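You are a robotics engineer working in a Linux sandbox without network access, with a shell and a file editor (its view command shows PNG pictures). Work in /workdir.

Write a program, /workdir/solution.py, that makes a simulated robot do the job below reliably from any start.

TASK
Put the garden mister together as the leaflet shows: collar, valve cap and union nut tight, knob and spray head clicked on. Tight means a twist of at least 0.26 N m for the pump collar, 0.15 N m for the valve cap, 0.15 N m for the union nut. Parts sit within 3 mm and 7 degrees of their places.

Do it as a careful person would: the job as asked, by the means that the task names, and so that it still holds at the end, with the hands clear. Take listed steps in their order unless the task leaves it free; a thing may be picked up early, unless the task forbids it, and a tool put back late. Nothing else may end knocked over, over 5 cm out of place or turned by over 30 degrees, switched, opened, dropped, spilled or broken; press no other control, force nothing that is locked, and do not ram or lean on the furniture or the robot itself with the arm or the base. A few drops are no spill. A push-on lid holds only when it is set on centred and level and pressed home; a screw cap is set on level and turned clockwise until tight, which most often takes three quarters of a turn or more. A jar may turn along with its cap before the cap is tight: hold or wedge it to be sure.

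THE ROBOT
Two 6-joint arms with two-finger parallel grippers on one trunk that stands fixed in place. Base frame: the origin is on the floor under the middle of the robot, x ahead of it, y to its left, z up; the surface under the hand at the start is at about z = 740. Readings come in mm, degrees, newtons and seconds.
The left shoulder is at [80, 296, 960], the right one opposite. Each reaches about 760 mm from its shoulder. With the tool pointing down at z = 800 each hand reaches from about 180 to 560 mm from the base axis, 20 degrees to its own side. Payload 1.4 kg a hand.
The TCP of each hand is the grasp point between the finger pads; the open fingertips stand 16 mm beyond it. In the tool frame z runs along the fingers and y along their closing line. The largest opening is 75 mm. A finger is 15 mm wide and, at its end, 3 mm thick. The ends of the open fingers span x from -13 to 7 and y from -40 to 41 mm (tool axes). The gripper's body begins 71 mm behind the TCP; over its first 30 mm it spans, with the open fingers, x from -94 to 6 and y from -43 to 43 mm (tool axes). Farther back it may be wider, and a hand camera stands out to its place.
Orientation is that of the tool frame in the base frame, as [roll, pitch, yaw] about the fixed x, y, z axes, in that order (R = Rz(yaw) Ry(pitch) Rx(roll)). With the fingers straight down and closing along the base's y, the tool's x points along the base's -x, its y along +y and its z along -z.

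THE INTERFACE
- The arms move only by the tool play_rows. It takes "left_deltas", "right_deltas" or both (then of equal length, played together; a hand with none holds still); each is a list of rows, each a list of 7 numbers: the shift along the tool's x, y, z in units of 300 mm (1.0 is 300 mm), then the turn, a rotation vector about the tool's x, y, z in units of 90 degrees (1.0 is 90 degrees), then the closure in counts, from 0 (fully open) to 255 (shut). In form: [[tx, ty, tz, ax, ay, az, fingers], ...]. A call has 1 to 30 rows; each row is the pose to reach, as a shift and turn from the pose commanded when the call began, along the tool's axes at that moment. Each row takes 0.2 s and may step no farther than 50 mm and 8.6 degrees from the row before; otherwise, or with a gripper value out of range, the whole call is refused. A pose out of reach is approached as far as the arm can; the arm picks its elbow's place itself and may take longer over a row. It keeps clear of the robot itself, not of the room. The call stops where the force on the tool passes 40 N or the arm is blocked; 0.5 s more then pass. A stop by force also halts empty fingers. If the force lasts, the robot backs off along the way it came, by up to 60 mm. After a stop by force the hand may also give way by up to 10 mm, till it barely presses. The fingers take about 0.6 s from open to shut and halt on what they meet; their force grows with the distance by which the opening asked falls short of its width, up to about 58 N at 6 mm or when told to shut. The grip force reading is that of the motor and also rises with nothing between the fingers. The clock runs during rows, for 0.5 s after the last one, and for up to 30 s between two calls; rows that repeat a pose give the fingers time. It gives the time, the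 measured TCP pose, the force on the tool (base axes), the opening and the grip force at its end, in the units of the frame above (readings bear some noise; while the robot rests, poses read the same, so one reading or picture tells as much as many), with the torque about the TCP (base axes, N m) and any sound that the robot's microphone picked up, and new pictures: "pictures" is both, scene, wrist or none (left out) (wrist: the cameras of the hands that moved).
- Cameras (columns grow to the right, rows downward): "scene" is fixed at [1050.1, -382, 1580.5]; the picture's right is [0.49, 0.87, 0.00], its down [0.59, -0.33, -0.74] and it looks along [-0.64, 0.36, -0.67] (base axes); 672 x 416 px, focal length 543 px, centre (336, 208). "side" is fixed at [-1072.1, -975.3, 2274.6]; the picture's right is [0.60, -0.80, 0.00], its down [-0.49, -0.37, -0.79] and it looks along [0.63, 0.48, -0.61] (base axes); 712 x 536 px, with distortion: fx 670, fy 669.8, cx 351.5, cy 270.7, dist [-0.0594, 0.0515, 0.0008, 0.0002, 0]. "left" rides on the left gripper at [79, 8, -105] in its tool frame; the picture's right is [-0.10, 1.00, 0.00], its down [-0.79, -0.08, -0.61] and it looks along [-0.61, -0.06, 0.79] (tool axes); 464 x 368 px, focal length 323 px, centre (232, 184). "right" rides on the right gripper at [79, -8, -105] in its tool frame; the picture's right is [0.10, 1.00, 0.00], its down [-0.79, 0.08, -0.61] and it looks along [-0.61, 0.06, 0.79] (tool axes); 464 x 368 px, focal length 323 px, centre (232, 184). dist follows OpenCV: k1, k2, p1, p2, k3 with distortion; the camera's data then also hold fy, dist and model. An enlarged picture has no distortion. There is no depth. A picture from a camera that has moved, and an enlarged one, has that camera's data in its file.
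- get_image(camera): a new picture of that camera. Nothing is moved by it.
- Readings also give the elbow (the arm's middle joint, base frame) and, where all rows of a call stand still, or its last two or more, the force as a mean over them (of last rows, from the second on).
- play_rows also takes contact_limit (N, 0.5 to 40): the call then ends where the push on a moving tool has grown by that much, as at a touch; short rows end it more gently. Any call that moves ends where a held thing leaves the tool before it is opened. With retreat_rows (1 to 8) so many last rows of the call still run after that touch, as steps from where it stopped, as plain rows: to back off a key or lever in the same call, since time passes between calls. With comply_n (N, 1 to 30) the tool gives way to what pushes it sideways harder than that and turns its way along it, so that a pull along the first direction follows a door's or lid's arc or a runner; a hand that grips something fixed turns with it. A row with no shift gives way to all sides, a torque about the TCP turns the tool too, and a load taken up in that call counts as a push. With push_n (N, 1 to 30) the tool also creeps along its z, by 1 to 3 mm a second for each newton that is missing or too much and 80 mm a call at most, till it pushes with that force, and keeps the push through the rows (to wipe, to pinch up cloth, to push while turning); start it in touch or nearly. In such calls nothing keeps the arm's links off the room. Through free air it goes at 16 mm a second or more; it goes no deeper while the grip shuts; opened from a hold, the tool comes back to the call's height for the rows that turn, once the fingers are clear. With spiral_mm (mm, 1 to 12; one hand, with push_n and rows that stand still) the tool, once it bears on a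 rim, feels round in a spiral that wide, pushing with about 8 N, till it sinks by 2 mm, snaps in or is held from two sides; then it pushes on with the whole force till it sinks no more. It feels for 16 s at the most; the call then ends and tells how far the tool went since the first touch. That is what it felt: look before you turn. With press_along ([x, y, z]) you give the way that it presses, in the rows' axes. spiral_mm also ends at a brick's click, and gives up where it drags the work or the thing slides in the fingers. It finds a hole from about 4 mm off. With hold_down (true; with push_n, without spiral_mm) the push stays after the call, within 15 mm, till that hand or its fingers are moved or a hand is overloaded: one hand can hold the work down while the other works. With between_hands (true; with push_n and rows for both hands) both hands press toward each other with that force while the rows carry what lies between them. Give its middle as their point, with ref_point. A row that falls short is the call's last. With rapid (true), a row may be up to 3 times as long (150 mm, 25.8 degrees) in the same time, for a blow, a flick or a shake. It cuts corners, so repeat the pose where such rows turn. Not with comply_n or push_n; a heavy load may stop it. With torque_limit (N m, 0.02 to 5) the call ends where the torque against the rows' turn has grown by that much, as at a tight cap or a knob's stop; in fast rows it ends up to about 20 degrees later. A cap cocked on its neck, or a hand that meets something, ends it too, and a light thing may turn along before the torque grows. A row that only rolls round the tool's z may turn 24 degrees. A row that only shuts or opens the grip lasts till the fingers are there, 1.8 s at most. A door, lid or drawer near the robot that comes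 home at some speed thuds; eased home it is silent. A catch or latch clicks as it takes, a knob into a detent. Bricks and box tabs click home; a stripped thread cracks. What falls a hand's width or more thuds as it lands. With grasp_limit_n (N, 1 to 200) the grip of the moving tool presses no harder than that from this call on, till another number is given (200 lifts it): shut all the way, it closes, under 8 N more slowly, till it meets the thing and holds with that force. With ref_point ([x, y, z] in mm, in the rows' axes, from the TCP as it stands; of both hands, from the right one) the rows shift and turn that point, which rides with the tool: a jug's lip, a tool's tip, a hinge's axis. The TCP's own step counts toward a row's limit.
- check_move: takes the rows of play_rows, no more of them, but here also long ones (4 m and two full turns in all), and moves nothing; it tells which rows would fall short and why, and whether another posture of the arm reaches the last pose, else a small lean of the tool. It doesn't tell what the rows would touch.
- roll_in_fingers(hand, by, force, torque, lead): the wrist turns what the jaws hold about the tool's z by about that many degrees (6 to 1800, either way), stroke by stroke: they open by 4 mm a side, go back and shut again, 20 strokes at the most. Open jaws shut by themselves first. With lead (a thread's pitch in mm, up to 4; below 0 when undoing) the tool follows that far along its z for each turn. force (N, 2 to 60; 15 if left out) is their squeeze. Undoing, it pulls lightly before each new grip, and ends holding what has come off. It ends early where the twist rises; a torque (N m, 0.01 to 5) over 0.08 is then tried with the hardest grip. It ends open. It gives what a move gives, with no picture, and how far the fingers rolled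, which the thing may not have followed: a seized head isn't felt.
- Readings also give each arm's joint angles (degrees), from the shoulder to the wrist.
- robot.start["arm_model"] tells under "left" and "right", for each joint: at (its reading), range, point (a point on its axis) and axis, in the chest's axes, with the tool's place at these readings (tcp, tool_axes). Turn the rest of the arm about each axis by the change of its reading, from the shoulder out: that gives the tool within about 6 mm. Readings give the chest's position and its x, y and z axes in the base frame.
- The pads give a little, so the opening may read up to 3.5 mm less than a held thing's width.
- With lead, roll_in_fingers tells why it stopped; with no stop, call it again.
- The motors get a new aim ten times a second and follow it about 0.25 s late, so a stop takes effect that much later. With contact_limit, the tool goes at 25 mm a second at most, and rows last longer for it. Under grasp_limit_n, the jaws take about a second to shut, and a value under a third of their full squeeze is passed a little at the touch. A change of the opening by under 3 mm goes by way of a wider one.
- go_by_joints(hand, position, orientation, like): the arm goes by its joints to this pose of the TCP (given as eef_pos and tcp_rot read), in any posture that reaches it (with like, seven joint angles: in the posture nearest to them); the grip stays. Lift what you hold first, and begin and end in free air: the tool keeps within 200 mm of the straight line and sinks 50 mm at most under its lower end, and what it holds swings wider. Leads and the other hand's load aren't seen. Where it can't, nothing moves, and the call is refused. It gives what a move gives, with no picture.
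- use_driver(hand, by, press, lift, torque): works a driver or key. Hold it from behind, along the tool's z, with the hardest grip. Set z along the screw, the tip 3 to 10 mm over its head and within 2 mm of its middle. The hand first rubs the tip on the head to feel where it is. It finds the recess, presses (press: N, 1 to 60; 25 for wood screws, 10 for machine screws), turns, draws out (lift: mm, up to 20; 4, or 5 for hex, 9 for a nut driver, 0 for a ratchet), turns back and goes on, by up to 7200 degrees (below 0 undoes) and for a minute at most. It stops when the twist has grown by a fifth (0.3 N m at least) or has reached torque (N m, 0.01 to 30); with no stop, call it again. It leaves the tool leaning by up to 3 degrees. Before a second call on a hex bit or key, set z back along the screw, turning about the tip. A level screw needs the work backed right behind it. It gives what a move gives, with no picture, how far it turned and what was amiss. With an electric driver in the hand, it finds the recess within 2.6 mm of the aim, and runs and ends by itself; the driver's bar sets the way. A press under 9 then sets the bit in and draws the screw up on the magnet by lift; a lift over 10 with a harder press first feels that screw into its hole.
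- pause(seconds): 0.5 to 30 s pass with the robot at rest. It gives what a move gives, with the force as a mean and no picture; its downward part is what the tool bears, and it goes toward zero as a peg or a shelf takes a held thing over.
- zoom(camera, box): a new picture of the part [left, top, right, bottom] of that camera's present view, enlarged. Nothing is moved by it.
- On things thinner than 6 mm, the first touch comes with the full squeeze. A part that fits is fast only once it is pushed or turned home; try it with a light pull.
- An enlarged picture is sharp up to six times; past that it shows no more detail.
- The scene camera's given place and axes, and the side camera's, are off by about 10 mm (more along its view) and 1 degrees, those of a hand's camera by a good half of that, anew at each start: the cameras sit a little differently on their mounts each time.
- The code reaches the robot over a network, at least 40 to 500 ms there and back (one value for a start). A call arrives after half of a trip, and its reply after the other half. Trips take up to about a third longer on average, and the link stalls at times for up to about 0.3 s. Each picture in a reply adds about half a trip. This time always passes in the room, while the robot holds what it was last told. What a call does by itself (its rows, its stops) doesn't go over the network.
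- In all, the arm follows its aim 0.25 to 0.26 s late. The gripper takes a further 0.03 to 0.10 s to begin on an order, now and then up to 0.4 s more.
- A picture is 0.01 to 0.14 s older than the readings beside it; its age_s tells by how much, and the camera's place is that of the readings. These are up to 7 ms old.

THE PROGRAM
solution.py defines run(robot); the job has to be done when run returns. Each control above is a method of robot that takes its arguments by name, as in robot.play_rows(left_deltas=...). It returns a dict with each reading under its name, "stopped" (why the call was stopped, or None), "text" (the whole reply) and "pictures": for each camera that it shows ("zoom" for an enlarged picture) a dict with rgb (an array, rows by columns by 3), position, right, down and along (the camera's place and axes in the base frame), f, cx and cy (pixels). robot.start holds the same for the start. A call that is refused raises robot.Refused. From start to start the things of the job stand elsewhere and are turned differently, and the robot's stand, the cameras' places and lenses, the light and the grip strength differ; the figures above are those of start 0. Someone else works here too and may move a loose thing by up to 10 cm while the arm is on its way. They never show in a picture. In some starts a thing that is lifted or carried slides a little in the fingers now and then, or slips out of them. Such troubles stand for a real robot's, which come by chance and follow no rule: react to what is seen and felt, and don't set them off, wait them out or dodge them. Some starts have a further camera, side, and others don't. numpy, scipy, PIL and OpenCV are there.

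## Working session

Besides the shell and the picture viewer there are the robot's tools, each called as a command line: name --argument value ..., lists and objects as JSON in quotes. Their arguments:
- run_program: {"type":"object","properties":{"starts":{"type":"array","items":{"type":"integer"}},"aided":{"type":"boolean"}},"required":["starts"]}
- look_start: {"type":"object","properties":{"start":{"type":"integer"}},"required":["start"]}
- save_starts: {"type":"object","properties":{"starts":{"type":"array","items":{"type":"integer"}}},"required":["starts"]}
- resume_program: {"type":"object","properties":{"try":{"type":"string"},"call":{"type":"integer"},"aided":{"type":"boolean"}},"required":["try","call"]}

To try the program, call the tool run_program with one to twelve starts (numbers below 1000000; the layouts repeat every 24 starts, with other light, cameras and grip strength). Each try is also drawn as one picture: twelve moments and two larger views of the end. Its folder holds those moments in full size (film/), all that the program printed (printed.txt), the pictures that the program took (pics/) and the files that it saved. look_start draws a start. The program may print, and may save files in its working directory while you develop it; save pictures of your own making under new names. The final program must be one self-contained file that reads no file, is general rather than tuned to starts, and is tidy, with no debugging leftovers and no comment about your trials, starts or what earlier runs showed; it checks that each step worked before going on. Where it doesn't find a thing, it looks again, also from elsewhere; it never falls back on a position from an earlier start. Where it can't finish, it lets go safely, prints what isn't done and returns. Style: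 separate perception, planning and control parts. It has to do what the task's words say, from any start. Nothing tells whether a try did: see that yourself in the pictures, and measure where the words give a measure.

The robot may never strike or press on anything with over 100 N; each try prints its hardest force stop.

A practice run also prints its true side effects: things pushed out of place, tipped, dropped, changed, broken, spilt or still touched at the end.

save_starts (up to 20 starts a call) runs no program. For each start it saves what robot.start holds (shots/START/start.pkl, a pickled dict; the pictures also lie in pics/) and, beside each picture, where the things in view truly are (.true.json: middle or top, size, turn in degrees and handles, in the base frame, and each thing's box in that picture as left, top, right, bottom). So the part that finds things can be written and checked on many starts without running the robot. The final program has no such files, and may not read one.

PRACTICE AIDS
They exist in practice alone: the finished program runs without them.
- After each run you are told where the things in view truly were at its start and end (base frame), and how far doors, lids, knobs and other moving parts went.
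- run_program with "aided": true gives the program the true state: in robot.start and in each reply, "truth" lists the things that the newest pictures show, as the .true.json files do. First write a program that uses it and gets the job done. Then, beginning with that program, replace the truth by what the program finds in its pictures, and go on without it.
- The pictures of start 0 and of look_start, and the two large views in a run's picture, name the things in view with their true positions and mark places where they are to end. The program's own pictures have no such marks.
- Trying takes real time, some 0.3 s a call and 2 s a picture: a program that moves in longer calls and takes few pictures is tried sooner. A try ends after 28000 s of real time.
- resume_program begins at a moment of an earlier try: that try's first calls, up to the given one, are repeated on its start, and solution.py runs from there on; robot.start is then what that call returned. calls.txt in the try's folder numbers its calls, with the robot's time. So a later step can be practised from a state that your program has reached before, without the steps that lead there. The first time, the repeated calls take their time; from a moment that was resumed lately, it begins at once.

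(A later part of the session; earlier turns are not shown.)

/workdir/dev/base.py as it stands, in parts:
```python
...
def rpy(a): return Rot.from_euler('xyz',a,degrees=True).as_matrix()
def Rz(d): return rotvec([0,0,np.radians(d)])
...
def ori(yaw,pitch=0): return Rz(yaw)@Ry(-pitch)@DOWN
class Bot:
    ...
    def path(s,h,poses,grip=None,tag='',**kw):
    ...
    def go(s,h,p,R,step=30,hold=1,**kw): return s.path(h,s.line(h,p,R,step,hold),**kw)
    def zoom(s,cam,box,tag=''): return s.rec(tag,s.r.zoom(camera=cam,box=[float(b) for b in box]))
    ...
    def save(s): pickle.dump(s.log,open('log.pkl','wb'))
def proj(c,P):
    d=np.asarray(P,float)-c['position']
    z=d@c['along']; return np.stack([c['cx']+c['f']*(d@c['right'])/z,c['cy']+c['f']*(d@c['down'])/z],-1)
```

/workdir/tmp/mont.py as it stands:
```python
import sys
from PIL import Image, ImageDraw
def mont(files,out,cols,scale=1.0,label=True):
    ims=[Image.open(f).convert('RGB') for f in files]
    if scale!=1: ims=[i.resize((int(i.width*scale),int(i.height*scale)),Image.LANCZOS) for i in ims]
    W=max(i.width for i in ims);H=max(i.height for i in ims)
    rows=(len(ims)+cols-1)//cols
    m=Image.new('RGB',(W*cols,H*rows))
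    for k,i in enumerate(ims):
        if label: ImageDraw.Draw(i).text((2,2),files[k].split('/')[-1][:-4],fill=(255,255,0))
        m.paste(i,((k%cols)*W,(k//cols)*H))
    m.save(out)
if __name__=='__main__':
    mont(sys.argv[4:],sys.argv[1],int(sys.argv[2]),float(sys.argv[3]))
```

```bash
cd /workdir; D=$(ls -d runs/*|tail -1); ls $D; cat $D/printed.txt; python3 tmp/mont.py tmp/m.png 3 1 $(ls $D/pics/*left.png | sed -n '2p;3p;4p;5p;7p;8p')
```

```text
calls.txt
film
film.png
log.pkl
pics
printed.txt
solution.py
/workdir/runs/004_start0 ['.link', 'solution.py', 'printed.txt', 'pics'] True
arr cmd [400. 200. 960.] err [-0.5 -1.  -1.2] [-0.3 -0.   0.3] [16.2, 28.5, 0.0, 73.7, 77.7, 89.7, 1.5] [0.6, 0.2, 0.6] 75.2 1.8
rest cmd [400. 200. 960.] err [-0.6 -0.9 -1.3] [-0.3  0.1  0.3] [16.2, 28.5, 0.0, 73.7, 77.8, 89.7, 1.5] [-0.5, -0.2, -0.2] 75.2 3.7
ax0 1 cmd [401. 200. 960.] err [-0.5 -1.  -1.1] [-0.3 -0.   0.3] [16.2, 28.7, 0.0, 73.3, 77.9, 89.7, 1.4] [-1.8, 1.2, -0.1] 75.2 4.8
ax0 2 cmd [402. 200. 960.] err [-0.8 -0.5 -0.8] [-0.3 -0.   0.3] [16.1, 28.7, 0.0, 73.2, 77.9, 89.7, 1.4] [-0.9, 0.8, -0.6] 75.2 6.0
ax0 3 cmd [403. 200. 960.] err [ 0.  -0.5 -0.7] [-0.3 -0.1  0.3] [16.0, 29.1, 0.0, 72.6, 78.1, 89.7, 1.3] [-2.9, 0.6, -0.3] 75.2 7.1
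ax0 4 cmd [404. 200. 960.] err [ 0.1 -0.2 -0.3] [-0.3 -0.1  0.2] [16.0, 29.3, 0.0, 72.2, 78.3, 89.7, 1.2] [-1.6, 0.1, 0.1] 75.2 8.3
ax0 6 cmd [406. 200. 960.] err [ 0.  -1.2 -0.4] [-0.3 -0.1  0.2] [16.0, 29.9, 0.0, 71.3, 78.6, 89.7, 1.2] [-2.5, 0.2, -1.0] 75.2 9.4
ax0 8 cmd [408. 200. 960.] err [-0.1 -1.4 -0.1] [-0.3 -0.1  0.2] [16.0, 30.4, 0.0, 70.5, 78.9, 89.7, 1.2] [-1.9, 1.0, 0.2] 75.2 10.6
ax0 10 cmd [410. 200. 960.] err [ 0.  -1.4 -0.2] [-0.3 -0.1  0.2] [15.9, 30.9, 0.0, 69.7, 79.2, 89.7, 1.1] [-2.3, 0.3, 0.1] 75.2 11.8
ax0 9 cmd [409. 200. 960.] err [ 0.9 -1.1  0.2] [-0.3 -0.1  0.2] [15.9, 30.9, 0.0, 69.7, 79.2, 89.7, 1.0] [1.1, -0.4, 0.8] 75.2 12.9
ax0 8 cmd [408. 200. 960.] err [ 0.5 -0.6 -0.8] [-0.3  0.2  0.2] [15.8, 30.8, 0.0, 70.1, 79.2, 89.7, 1.0] [2.3, -1.3, 0.0] 75.2 14.1
ax0 7 cmd [407. 200. 960.] err [ 0.4 -0.6 -0.6] [-0.2  0.3  0.2] [15.9, 30.6, 0.0, 70.4, 79.2, 89.7, 1.0] [1.5, -1.1, 0.9] 75.2 15.2
ax0 6 cmd [406. 200. 960.] err [ 0.   0.  -0.5] [-0.2  0.4  0.2] [15.9, 30.4, 0.0, 70.7, 79.2, 89.7, 1.0] [2.4, -0.7, 0.6] 75.2 16.4
ax0 4 cmd [404. 200. 960.] err [-0.1 -0.2 -1.2] [-0.2  0.5  0.1] [16.0, 29.9, 0.0, 71.6, 78.9, 89.7, 1.1] [2.4, -0.7, 1.0] 75.2 17.5
ax0 2 cmd [402. 200. 960.] err [-0.5  0.  -0.2] [-0.2  0.4  0. ] [16.1, 29.3, 0.0, 72.3, 78.7, 89.7, 1.1] [1.8, -0.5, 0.9] 75.2 18.6
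ax0 0 cmd [400. 200. 960.] err [-0.1 -0.1 -1. ] [-0.2  0.4 -0.1] [16.1, 28.9, 0.0, 73.2, 78.3, 89.7, 1.1] [2.1, -0.5, 0.0] 75.2 19.8
ax0 -2 cmd [398. 200. 960.] err [ 0.1 -0.1 -0.9] [-0.2  0.4 -0.1] [16.2, 28.4, 0.0, 73.7, 78.1, 89.7, 1.1] [2.6, -0.6, 0.6] 75.2 20.9
ax0 -4 cmd [396. 200. 960.] err [-0.2  0.6 -1.3] [-0.2  0.4 -0.1] [16.2, 27.9, 0.0, 74.7, 77.8, 89.7, 1.1] [0.8, 0.1, 1.1] 75.2 22.1
ax0 0 cmd [400. 200. 960.] err [-0.4 -0.5 -0.1] [-0.3 -0.  -0.1] [16.2, 28.4, 0.0, 73.6, 77.9, 89.7, 1.1] [-2.3, 0.3, -0.4] 75.2 23.2
ax1 1 cmd [400. 201. 960.] err [ 0.4 -0.8  0.3] [-0.3 -0.1 -0. ] [16.0, 28.5, 0.0, 73.3, 78.0, 89.7, 1.1] [-2.2, 1.0, -1.3] 75.2 24.4
ax1 2 cmd [400. 202. 960.] err [ 0.5 -1.  -0.2] [-0.3 -0.   0.1] [15.9, 28.5, 0.0, 73.4, 78.0, 89.7, 1.0] [0.0, -0.1, 0.8] 75.2 25.5
ax1 3 cmd [400. 203. 960.] err [ 0.6 -0.5 -0.1] [-0.3 -0.   0.2] [15.8, 28.4, 0.0, 73.4, 78.0, 89.7, 1.0] [0.3, -0.3, 0.6] 75.2 26.7
ax1 4 cmd [400. 204. 960.] err [ 0.6 -0.9  0.1] [-0.3 -0.   0.2] [15.6, 28.4, 0.0, 73.4, 78.0, 89.7, 0.9] [0.6, 0.3, 0.0] 75.2 27.8
ax1 6 cmd [400. 206. 960.] err [ 0.5 -1.  -0.6] [-0.3  0.2  0.2] [15.4, 28.4, 0.0, 73.7, 78.0, 89.7, 0.6] [1.7, -0.1, 0.1] 75.2 29.0
ax1 8 cmd [400. 208. 960.] err [-0.7 -0.7 -0.4] [-0.2  0.3  0.3] [15.1, 28.2, 0.0, 74.0, 78.0, 89.7, 0.3] [2.4, -1.2, -0.7] 75.2 30.1
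ax1 10 cmd [400. 210. 960.] err [ 0.2 -0.6 -0.3] [-0.2  0.3  0.3] [14.8, 28.2, 0.0, 74.0, 78.0, 89.7, 0.0] [0.8, -0.3, 0.5] 75.2 31.2
ax1 9 cmd [400. 209. 960.] err [ 0.1 -0.7 -0.9] [-0.2  0.3  0.1] [15.0, 28.2, 0.0, 74.0, 78.0, 89.7, 0.1] [-1.1, -0.3, 0.1] 75.2 32.5
ax1 8 cmd [400. 208. 960.] err [ 0.2 -0.1 -0.9] [-0.3  0.2  0. ] [15.0, 28.2, 0.0, 74.0, 77.9, 89.7, 0.1] [-1.5, 0.3, -1.4] 75.2 33.6
ax1 7 cmd [400. 207. 960.] err [-0.1  0.2 -0.7] [-0.3  0.2 -0.1] [15.1, 28.2, 0.0, 74.0, 77.9, 89.7, 0.1] [1.8, -0.5, 0.5] 75.2 34.8
ax1 6 cmd [400. 206. 960.] err [-0.7 -0.1 -1. ] [-0.2  0.3 -0.2] [15.3, 28.2, 0.0, 74.1, 77.9, 89.7, 0.2] [-0.2, -0.4, 0.4] 75.2 35.9
ax1 4 cmd [400. 204. 960.] err [ 0.3  0.6 -0.4] [-0.3  0.1 -0.2] [15.5, 28.3, 0.0, 73.7, 77.9, 89.7, 0.3] [-1.5, 1.3, -0.6] 75.2 37.0
ax1 2 cmd [400. 202. 960.] err [0.6 1.  0. ] [-0.3 -0.  -0.2] [15.7, 28.4, 0.0, 73.6, 78.0, 89.7, 0.5] [-1.6, 0.1, -0.9] 75.2 38.2
ax1 0 cmd [400. 200. 960.] err [ 0.1  0.9 -0.7] [-0.3  0.1 -0.2] [16.0, 28.5, 0.0, 73.5, 78.0, 89.7, 0.8] [1.0, 1.5, 0.0] 75.2 39.3
ax1 -2 cmd [400. 198. 960.] err [-0.1 -0.2 -0.8] [-0.3 -0.  -0.3] [16.4, 28.6, 0.0, 73.4, 77.9, 89.7, 1.2] [1.2, 0.2, 1.3] 75.2 40.5
ax1 -4 cmd [400. 196. 960.] err [-0.7  0.2 -1.3] [-0.3  0.1 -0.3] [16.7, 28.7, 0.0, 73.4, 77.9, 89.7, 1.4] [-1.3, 1.1, 0.1] 75.2 41.6
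ax1 0 cmd [400. 200. 960.] err [-0.1 -0.9 -1. ] [-0.3  0.1  0.1] [16.2, 28.6, 0.0, 73.4, 78.0, 89.7, 1.3] [0.2, -0.7, 0.7] 75.2 42.8
ax2 1 cmd [400. 200. 961.] err [ 1.   0.7 -1. ] [-0.3 -0.   0.2] [15.9, 28.7, 0.0, 73.1, 78.1, 89.7, 1.1] [-2.0, -0.2, -1.1] 75.2 43.9
ax2 2 cmd [400. 200. 962.] err [ 0.5  0.7 -1.6] [-0.3  0.1  0.2] [16.0, 28.6, 0.0, 73.1, 78.3, 89.7, 1.2] [-1.6, -0.1, -0.1] 75.2 45.1
ax2 3 cmd [400. 200. 963.] err [ 0.8  0.  -0.3] [-0.3 -0.   0.1] [16.1, 28.6, 0.0, 72.5, 78.7, 89.7, 1.2] [-1.2, 0.3, -0.3] 75.2 46.2
ax2 4 cmd [400. 200. 964.] err [ 1.  -0.2  0.9] [-0.3 -0.1  0.1] [16.1, 28.7, 0.0, 71.9, 79.2, 89.7, 1.2] [-2.8, -0.2, -0.3] 75.2 47.4
ax2 6 cmd [400. 200. 966.] err [ 0.1 -0.2 -0.5] [-0.3 -0.  -0. ] [16.1, 28.6, 0.0, 71.9, 79.4, 89.7, 1.2] [1.4, 0.4, 1.1] 75.2 48.5
ax2 8 cmd [400. 200. 968.] err [-0.3 -0.2 -0.8] [-0.3  0.1 -0. ] [16.1, 28.7, 0.0, 71.5, 79.9, 89.7, 1.2] [-1.3, 0.1, 0.1] 75.2 49.7
ax2 10 cmd [400. 200. 970.] err [ 0.2 -0.4  0.3] [-0.3 -0.  -0. ] [16.1, 28.7, 0.0, 70.8, 80.4, 89.7, 1.2] [-1.9, 0.3, -1.1] 75.2 50.8
ax2 9 cmd [400. 200. 969.] err [ 0.4 -0.5  0.9] [-0.3 -0.  -0. ] [16.1, 28.7, 0.0, 70.8, 80.4, 89.7, 1.2] [-1.3, 0.8, -0.5] 75.2 52.0
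ax2 8 cmd [400. 200. 968.] err [0.9 0.4 0.9] [-0.3 -0.   0.1] [16.0, 28.8, 0.0, 70.9, 80.2, 89.7, 1.2] [-1.2, 0.1, 0.4] 75.2 53.1
ax2 7 cmd [400. 200. 967.] err [0.1 1.1 0.1] [-0.2  0.3  0.2] [15.9, 28.7, 0.0, 71.4, 80.0, 89.7, 1.1] [1.0, -0.3, 0.6] 75.2 54.3
ax2 6 cmd [400. 200. 966.] err [ 0.5  0.4 -0.5] [-0.3  0.2  0.1] [16.0, 28.8, 0.0, 71.7, 79.6, 89.7, 1.1] [1.6, -0.2, 0.4] 75.2 55.4
ax2 4 cmd [400. 200. 964.] err [-0.3  0.5 -0.3] [-0.2  0.3  0.1] [16.0, 28.7, 0.0, 72.2, 79.3, 89.7, 1.1] [1.4, -0.2, 0.9] 75.2 56.5
ax2 2 cmd [400. 200. 962.] err [-0.7  0.8 -0.9] [-0.2  0.5  0.1] [16.0, 28.8, 0.0, 72.8, 78.8, 89.7, 1.1] [-0.9, -0.5, -1.0] 75.2 57.7
ax2 0 cmd [400. 200. 960.] err [-0.3  0.3  0.9] [-0.2  0.3  0.1] [16.1, 28.7, 0.0, 72.9, 78.6, 89.7, 1.1] [1.5, 0.1, 0.5] 75.2 58.9
ax2 -2 cmd [400. 200. 958.] err [-0.4  0.2  0.1] [-0.2  0.4  0. ] [16.1, 28.7, 0.0, 73.5, 78.0, 89.7, 1.1] [1.5, -0.5, 0.9] 75.2 60.0
ax2 -4 cmd [400. 200. 956.] err [-0.3  0.1  0. ] [-0.2  0.4  0.1] [16.1, 28.8, 0.0, 73.9, 77.6, 89.7, 1.1] [-0.2, 0.2, 0.7] 75.2 61.2
ax2 0 cmd [400. 200. 960.] err [ 1.   0.8 -0.6] [-0.3  0.1  0.1] [15.9, 28.8, 0.0, 73.1, 78.1, 89.7, 1.1] [-1.5, 0.0, -0.8] 75.2 62.3
g50 cmd [400. 200. 960.] err [ 1.2  0.5 -0.6] [-0.3 -0.   0.2] [16.0, 28.7, 0.0, 73.1, 78.1, 89.7, 1.1] [0.2, 1.0, 0.0] 60.0 64.3
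g100 cmd [400. 200. 960.] err [ 0.3  0.7 -1. ] [-0.3  0.2  0.2] [16.0, 28.7, 0.0, 73.4, 78.0, 89.7, 1.1] [1.1, -0.7, -0.1] 46.0 66.4
g150 cmd [400. 200. 960.] err [ 1.6  0.8 -0.4] [-0.   0.   0.1] [16.1, 28.9, 0.0, 72.8, 78.3, 90.0, 1.1] [-1.9, 0.5, -0.2] 31.2 68.6
g200 cmd [400. 200. 960.] err [ 0.6  1.  -0.6] [0.  0.1 0.1] [16.0, 28.8, 0.0, 73.1, 78.2, 90.0, 1.1] [1.9, -0.5, 1.1] 16.0 70.8
g230 cmd [400. 200. 960.] err [ 0.7  0.9 -0.4] [0.  0.1 0.1] [16.0, 28.8, 0.0, 73.0, 78.3, 90.0, 1.1] [0.5, -0.3, 0.8] 8.0 72.8
g255 cmd [400. 200. 960.] err [ 0.7  0.9 -0.4] [0.  0.1 0.1] [16.1, 28.8, 0.0, 73.0, 78.3, 90.0, 1.1] [0.3, -0.4, -0.6] 0.0 75.0
g0 cmd [400. 200. 960.] err [ 0.7  0.9 -0.5] [0.  0.1 0.1] [16.1, 28.8, 0.0, 73.0, 78.3, 90.0, 1.1] [0.4, 0.1, -0.2] 74.8 77.3
```

View /workdir/tmp/m.png

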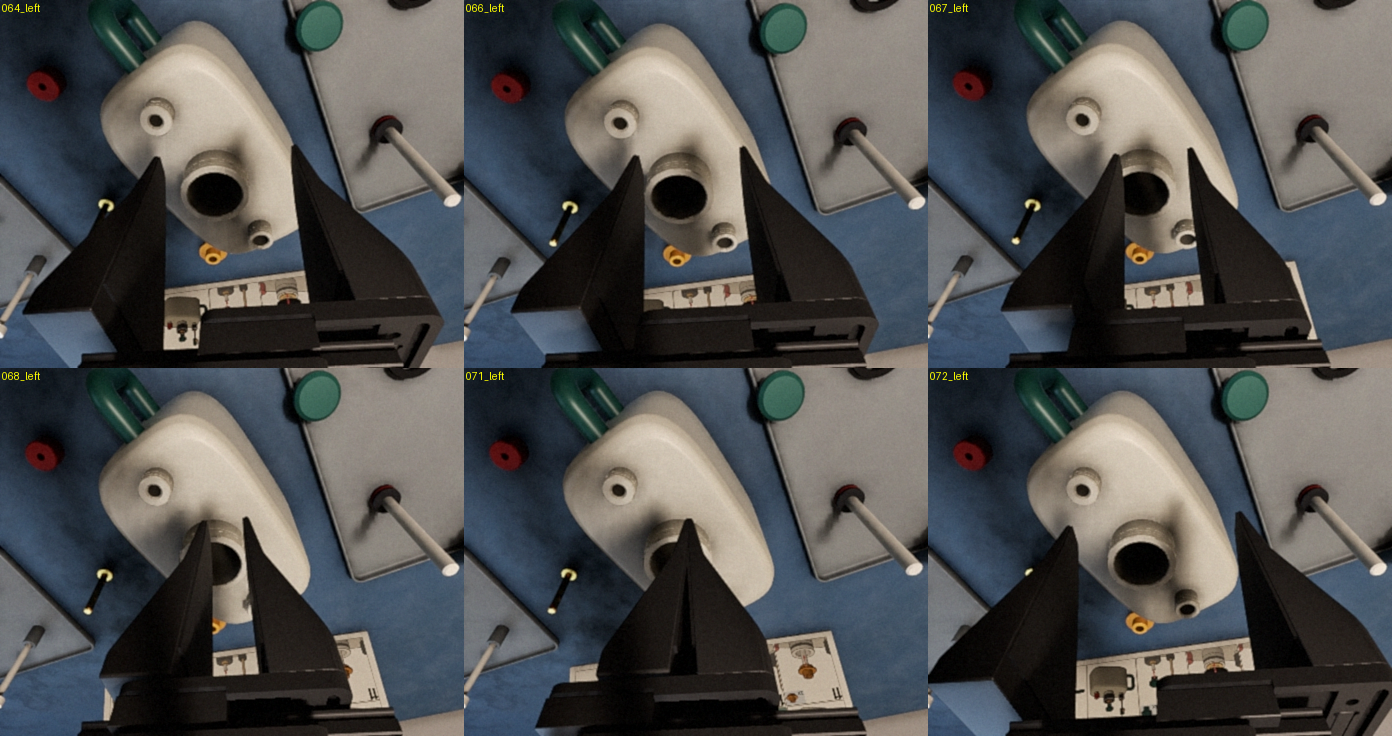

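```bash
cd /workdir
cat >> dev/base.py <<'E'
class Kin:
    """nominal: J1 at (60,+-300), shoulder z 960"""
    def __init__(s,h):
        s.h=h; s.base=np.array([60,300 if h=='left' else -300,960.])
        s.sg=-1 if h=='left' else 1
    L1=264.;L2=252.2;L3=73.9;TW=np.array([-43.7,0,-166.6])
    def ik(s,p,R):
        w=np.asarray(p)+R@s.TW-s.base
        a=np.arctan2(w[1],w[0]); Rl=Rz(-np.degrees(a))@R
        z=Rl[:,2]; pitch=np.arctan2(z[0],-z[2]); q5=np.arcsin(np.clip(z[1],-1,1))
        d=np.array([np.sin(pitch),0,-np.cos(pitch)])
        r=np.hypot(w[0],w[1])-20-s.L3*d[0]; hh=w[2]-s.L3*d[2]
        D=np.hypot(r,hh)
        c=(s.L1**2+s.L2**2-D*D)/(2*s.L1*s.L2)
        if abs(c)>1: return None
        inner=np.arccos(c); e1=np.arctan2(hh,r)+np.arccos((s.L1**2+D*D-s.L2**2)/(2*s.L1*D))
        e2=e1-(np.pi-inner)
        q2=90-np.degrees(e1); q3=180-np.degrees(inner)+13.8; q4=np.degrees(e2-pitch)+90-13.8
        x0=-np.array([np.cos(pitch),0,np.sin(pitch)])
        q6=np.degrees(np.arctan2(np.cross(x0,Rl[:,0])@(-z),x0@Rl[:,0]))
        return np.array([np.degrees(a),q2,q3,q4,np.degrees(q5),q6])
E
cat > dev/t.py <<'E'
import sys; sys.path.insert(0,'/workdir/dev')
from base import *
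for i in [0,5,9]:
  d=pickle.load(open(f'/workdir/shots/{i}/start.pkl','rb'))
  for h in ['left','right']:
    m=d['arm_model'][h]; P=np.array(m['point']); A=np.array(m['axis']); T=np.array(m['tool_axes']); 
    print(h,m['at'],np.linalg.norm(P[3]-P[1]),np.linalg.norm(P[4]-P[3]))
    # wrist centre
    t=np.linalg.lstsq(np.c_[A[5],-A[6]],P[6]-P[5],rcond=None)[0]; w=P[5]+t[0]*A[5]
    print('  ',np.linalg.norm(w-P[4]),T@(w-m['tcp']),np.linalg.norm(P[6]+t[1]*A[6]-w),Kin(h).ik(d[h+'_eef_pos'],rpy(d[h+'_tcp_rot'])).round(2))
E
python3 dev/t.py
```

```text
left [12.13, 8.09, 0.0, 88.8, 82.91, 89.74, 11.83] 264.03742159019805 252.22285780634553
   74.04671277543108 [-4.39615147e+01 -1.74709636e-02 -1.66243671e+02] 0.03438431939461 [-12.15   7.97  88.88  82.89  -0.25  11.85]
right [-23.37, 5.6, 0.0, 91.74, 82.5, 90.45, -22.94] 263.95509087721723 252.27266994266344
   74.00704948947622 [-4.40442188e+01  1.56966537e-02 -1.66228711e+02] 0.07748895911206917 [-23.38   5.52  91.84  82.45  -0.46  22.98]
left [-34.2, 4.0, 0.0, 93.76, 81.93, 90.31, -33.88] 264.04310254199027 252.24777501496422
   74.01433694089562 [-4.40381641e+01 -4.84979970e-02 -1.66232854e+02] 0.07827747158567284 [ 34.24   3.97  93.77  81.95   0.28 -33.94]
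right [-31.99, 5.26, 0.0, 87.86, 85.72, 90.49, -31.81] 264.0085225897073 252.26442476100354
   74.01294097102827 [-4.40405091e+01 -4.80970220e-02 -1.66291214e+02] 0.0379610805797165 [-32.     5.26  87.87  85.75  -0.48  31.8 ]
left [9.57, 4.77, 0.0, 92.53, 82.47, 89.7, 9.43] 264.01929853705775 252.1868156744123
   73.95488851707535 [-4.40024569e+01  1.56514508e-02 -1.66320320e+02] 0.0682160110796871 [-9.6   4.74 92.56 82.45 -0.26  9.5 ]
right [-0.01, 27.12, 0.0, 92.77, 59.79, 90.27, -0.26] 264.002064385868 252.23659528307942
   74.02294882596226 [-4.40386131e+01 -5.98913489e-02 -1.66241616e+02] 0.054382454115341705 [-1.000e-02  2.710e+01  9.276e+01  5.984e+01 -3.000e-01  2.100e-01]
```

```bash
cd /workdir; sed -i 's/L1=264.;L2=252.2;L3=73.9;TW=np.array(\[-43.7,0,-166.6\])/L1=264.;L2=252.24;L3=74.;TW=np.array([-44.02,0,-166.25])/' dev/base.py
cat >> dev/base.py <<'E'
def feasible(q,m=3):
    return q is not None and -88+m<q[1]<118-m and 22<q[2]<175-m and abs(q[3])<88-m and abs(q[4])<88-m and abs(q[5])<118-m
def camT(h):
    s=1 if h=='left' else -1
    Rc=np.array([[-.1*s,.995,0],[-.787,-.079*s,-.612],[-.609,-.061*s,.791]]).T
    return np.array([79,8*s,-105.]),Rc
def viewpose(h,X,yaw,pitch,dist,px=(0,-90)):
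    c,Rc=camT(h); R=ori(yaw,pitch); d=Rc@np.array([px[0]/323,px[1]/323,1]); d/=np.linalg.norm(d)
    return np.asarray(X)-R@(c+d*dist),R
def plog(*a): print(*a,file=open('log.txt','a'))
E
cat > dev/e2.py <<'E'
def run(robot):
    b=Bot(robot)
    T={t['name']:t for t in robot.start['truth']}
    for h,names in [('left',['garden mister tank','guide bush','pump plunger','pump barrel','pump collar','neck seal','pump knob']),('right',['valve cap','riser pipe','dip tube','spray head','union nut','valve spring','valve pin'])]:
        K=Kin(h)
        for n in names:
            X=np.array(T[n]['centre']); sz=max(T[n]['size'])
            if 'tank' in n: X[2]=865; sz=170
            az=np.degrees(np.arctan2(*(X-K.base)[[1,0]]))
            for pitch in [0,40]:
                best=None
                for dy in range(-80,81,10):
                  for dp in (0,-8,8,-16,16,24):
                    for dist in (240,280,320,360,400):
                        p,R=viewpose(h,X,az+dy,pitch+dp,dist); q=K.ik(p,R)
                        if feasible(q,6) and p[2]>925 and p[0]>200 and q[2]<140 and abs(q[0])<70:
                            c=abs(dy)*.3+abs(dp)*2+dist*.2
                            if best is None or c<best[0]: best=(c,p,R,dist)
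                if best is None: plog('none',n,pitch); continue
                _,p,R,dist=best
                r=b.go(h,p,R,pictures='wrist',tag=n)
                c=r['pictures'][h]; u,v=proj(c,X); w=max(39,323*(sz+30)/dist/2*1.2)
                b.zoom(h,[max(0,u-w),max(0,v-w*.79),min(464,u+w),v+w*.79],tag=n+' z')
        b.go(h,[300,K.base[1]*1.3,980],ori(0))
    # fingers seen by the other hand
    b.go('left',[420,0,950],ori(-30,0),grip=150)
    for yaw in (60,90):
        p,R=viewpose('right',[430,0,975],yaw,45,330)
        plog(p,Kin('right').ik(p,R))
    b.save()
E
cat dev/base.py dev/e2.py > solution.py
```

```text
(no output)
```

run_program --starts '[0]' --aided true

```text
start 0: the program ran to its end; ended at 103 s after 59 calls; force stops 0; side effects: none; picture: runs/005_start0/film.png
truly, at the start (base frame, mm): garden mister tank middle [437.0, 165.0, 811.0], turned 14.0 degrees; neck seal middle [398.0, 380.0, 748.0], turned -152.0 degrees; pump barrel middle [611.0, 451.0, 794.0], turned -40.0 degrees; pump plunger middle [537.0, 342.0, 811.0], turned -30.0 degrees; guide bush middle [649.0, 89.0, 752.0], turned -76.0 degrees; valve pin middle [339.0, -218.0, 763.0], turned -21.0 degrees; valve spring middle [337.0, -287.0, 754.0], turned -162.0 degrees; dip tube middle [575.0, -157.0, 802.0], turned -88.0 degrees; riser pipe middle [519.0, -6.0, 777.0], turned -99.0 degrees; pump collar middle [368.0, 455.0, 759.0], turned -85.0 degrees; pump knob middle [404.0, 289.0, 759.0], turned -97.0 degrees; valve cap middle [364.0, 27.0, 751.0], turned -81.0 degrees; union nut middle [506.0, -314.0, 757.0], turned 148.0 degrees; spray head middle [460.0, -218.0, 759.0], turned 119.0 degrees; parts tray middle [477.0, 408.0, 746.0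], turned -85.0 degrees; parts tray middle [478.0, -231.0, 757.0], turned -88.0 degrees
truly, at the end (base frame, mm): garden mister tank middle [437.0, 165.0, 811.0], turned 14.0 degrees; neck seal middle [398.0, 380.0, 748.0], turned -152.0 degrees; pump barrel middle [611.0, 451.0, 794.0], turned -40.0 degrees; pump plunger middle [537.0, 342.0, 811.0], turned -30.0 degrees; guide bush middle [649.0, 89.0, 752.0], turned -76.0 degrees; valve pin middle [339.0, -218.0, 763.0], turned -21.0 degrees; valve spring middle [337.0, -287.0, 754.0], turned -162.0 degrees; dip tube middle [575.0, -157.0, 802.0], turned -88.0 degrees; riser pipe middle [519.0, -6.0, 777.0], turned -99.0 degrees; pump collar middle [368.0, 455.0, 759.0], turned -85.0 degrees; pump knob middle [404.0, 289.0, 759.0], turned -97.0 degrees; valve cap middle [364.0, 27.0, 751.0], turned -81.0 degrees; union nut middle [506.0, -314.0, 757.0], turned 148.0 degrees; spray head middle [460.0, -218.0, 759.0], turned 119.0 degrees; parts tray middle [478.0, -231.0, 757.0], turned -88.0 degrees; parts tray middle [477.0, 408.0, 746.0], turned -85.0 degrees
 STOP None ['left hand out of reach, approached as far as the arm can: row 12 (row 12: joint 4 at its end (1 is at the shoulder); short by 7.0 mm and 1.0 degrees)']
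```

```bash
cd /workdir; D=$(ls -d runs/*|tail -1); cat $D/log.txt; ls $D/pics/*zoom.png | wc -l; python3 tmp/mont.py tmp/m.png 4 1 $(ls $D/pics/*zoom.png | head -14); python3 tmp/mont.py tmp/m2.png 4 1 $(ls $D/pics/*zoom.png | tail -n +15)
```

```text
[ 347.0106     -152.52610045 1085.13174285] [ 16.58811575 -10.9398187   97.56508286  57.37887566  29.07478455
  33.78076215]
[ 434.39212158 -173.58617773 1085.13174285] [ 6.09594261 27.97010792 48.90023916 97.06792265 44.67692824 81.41127276]
28
```

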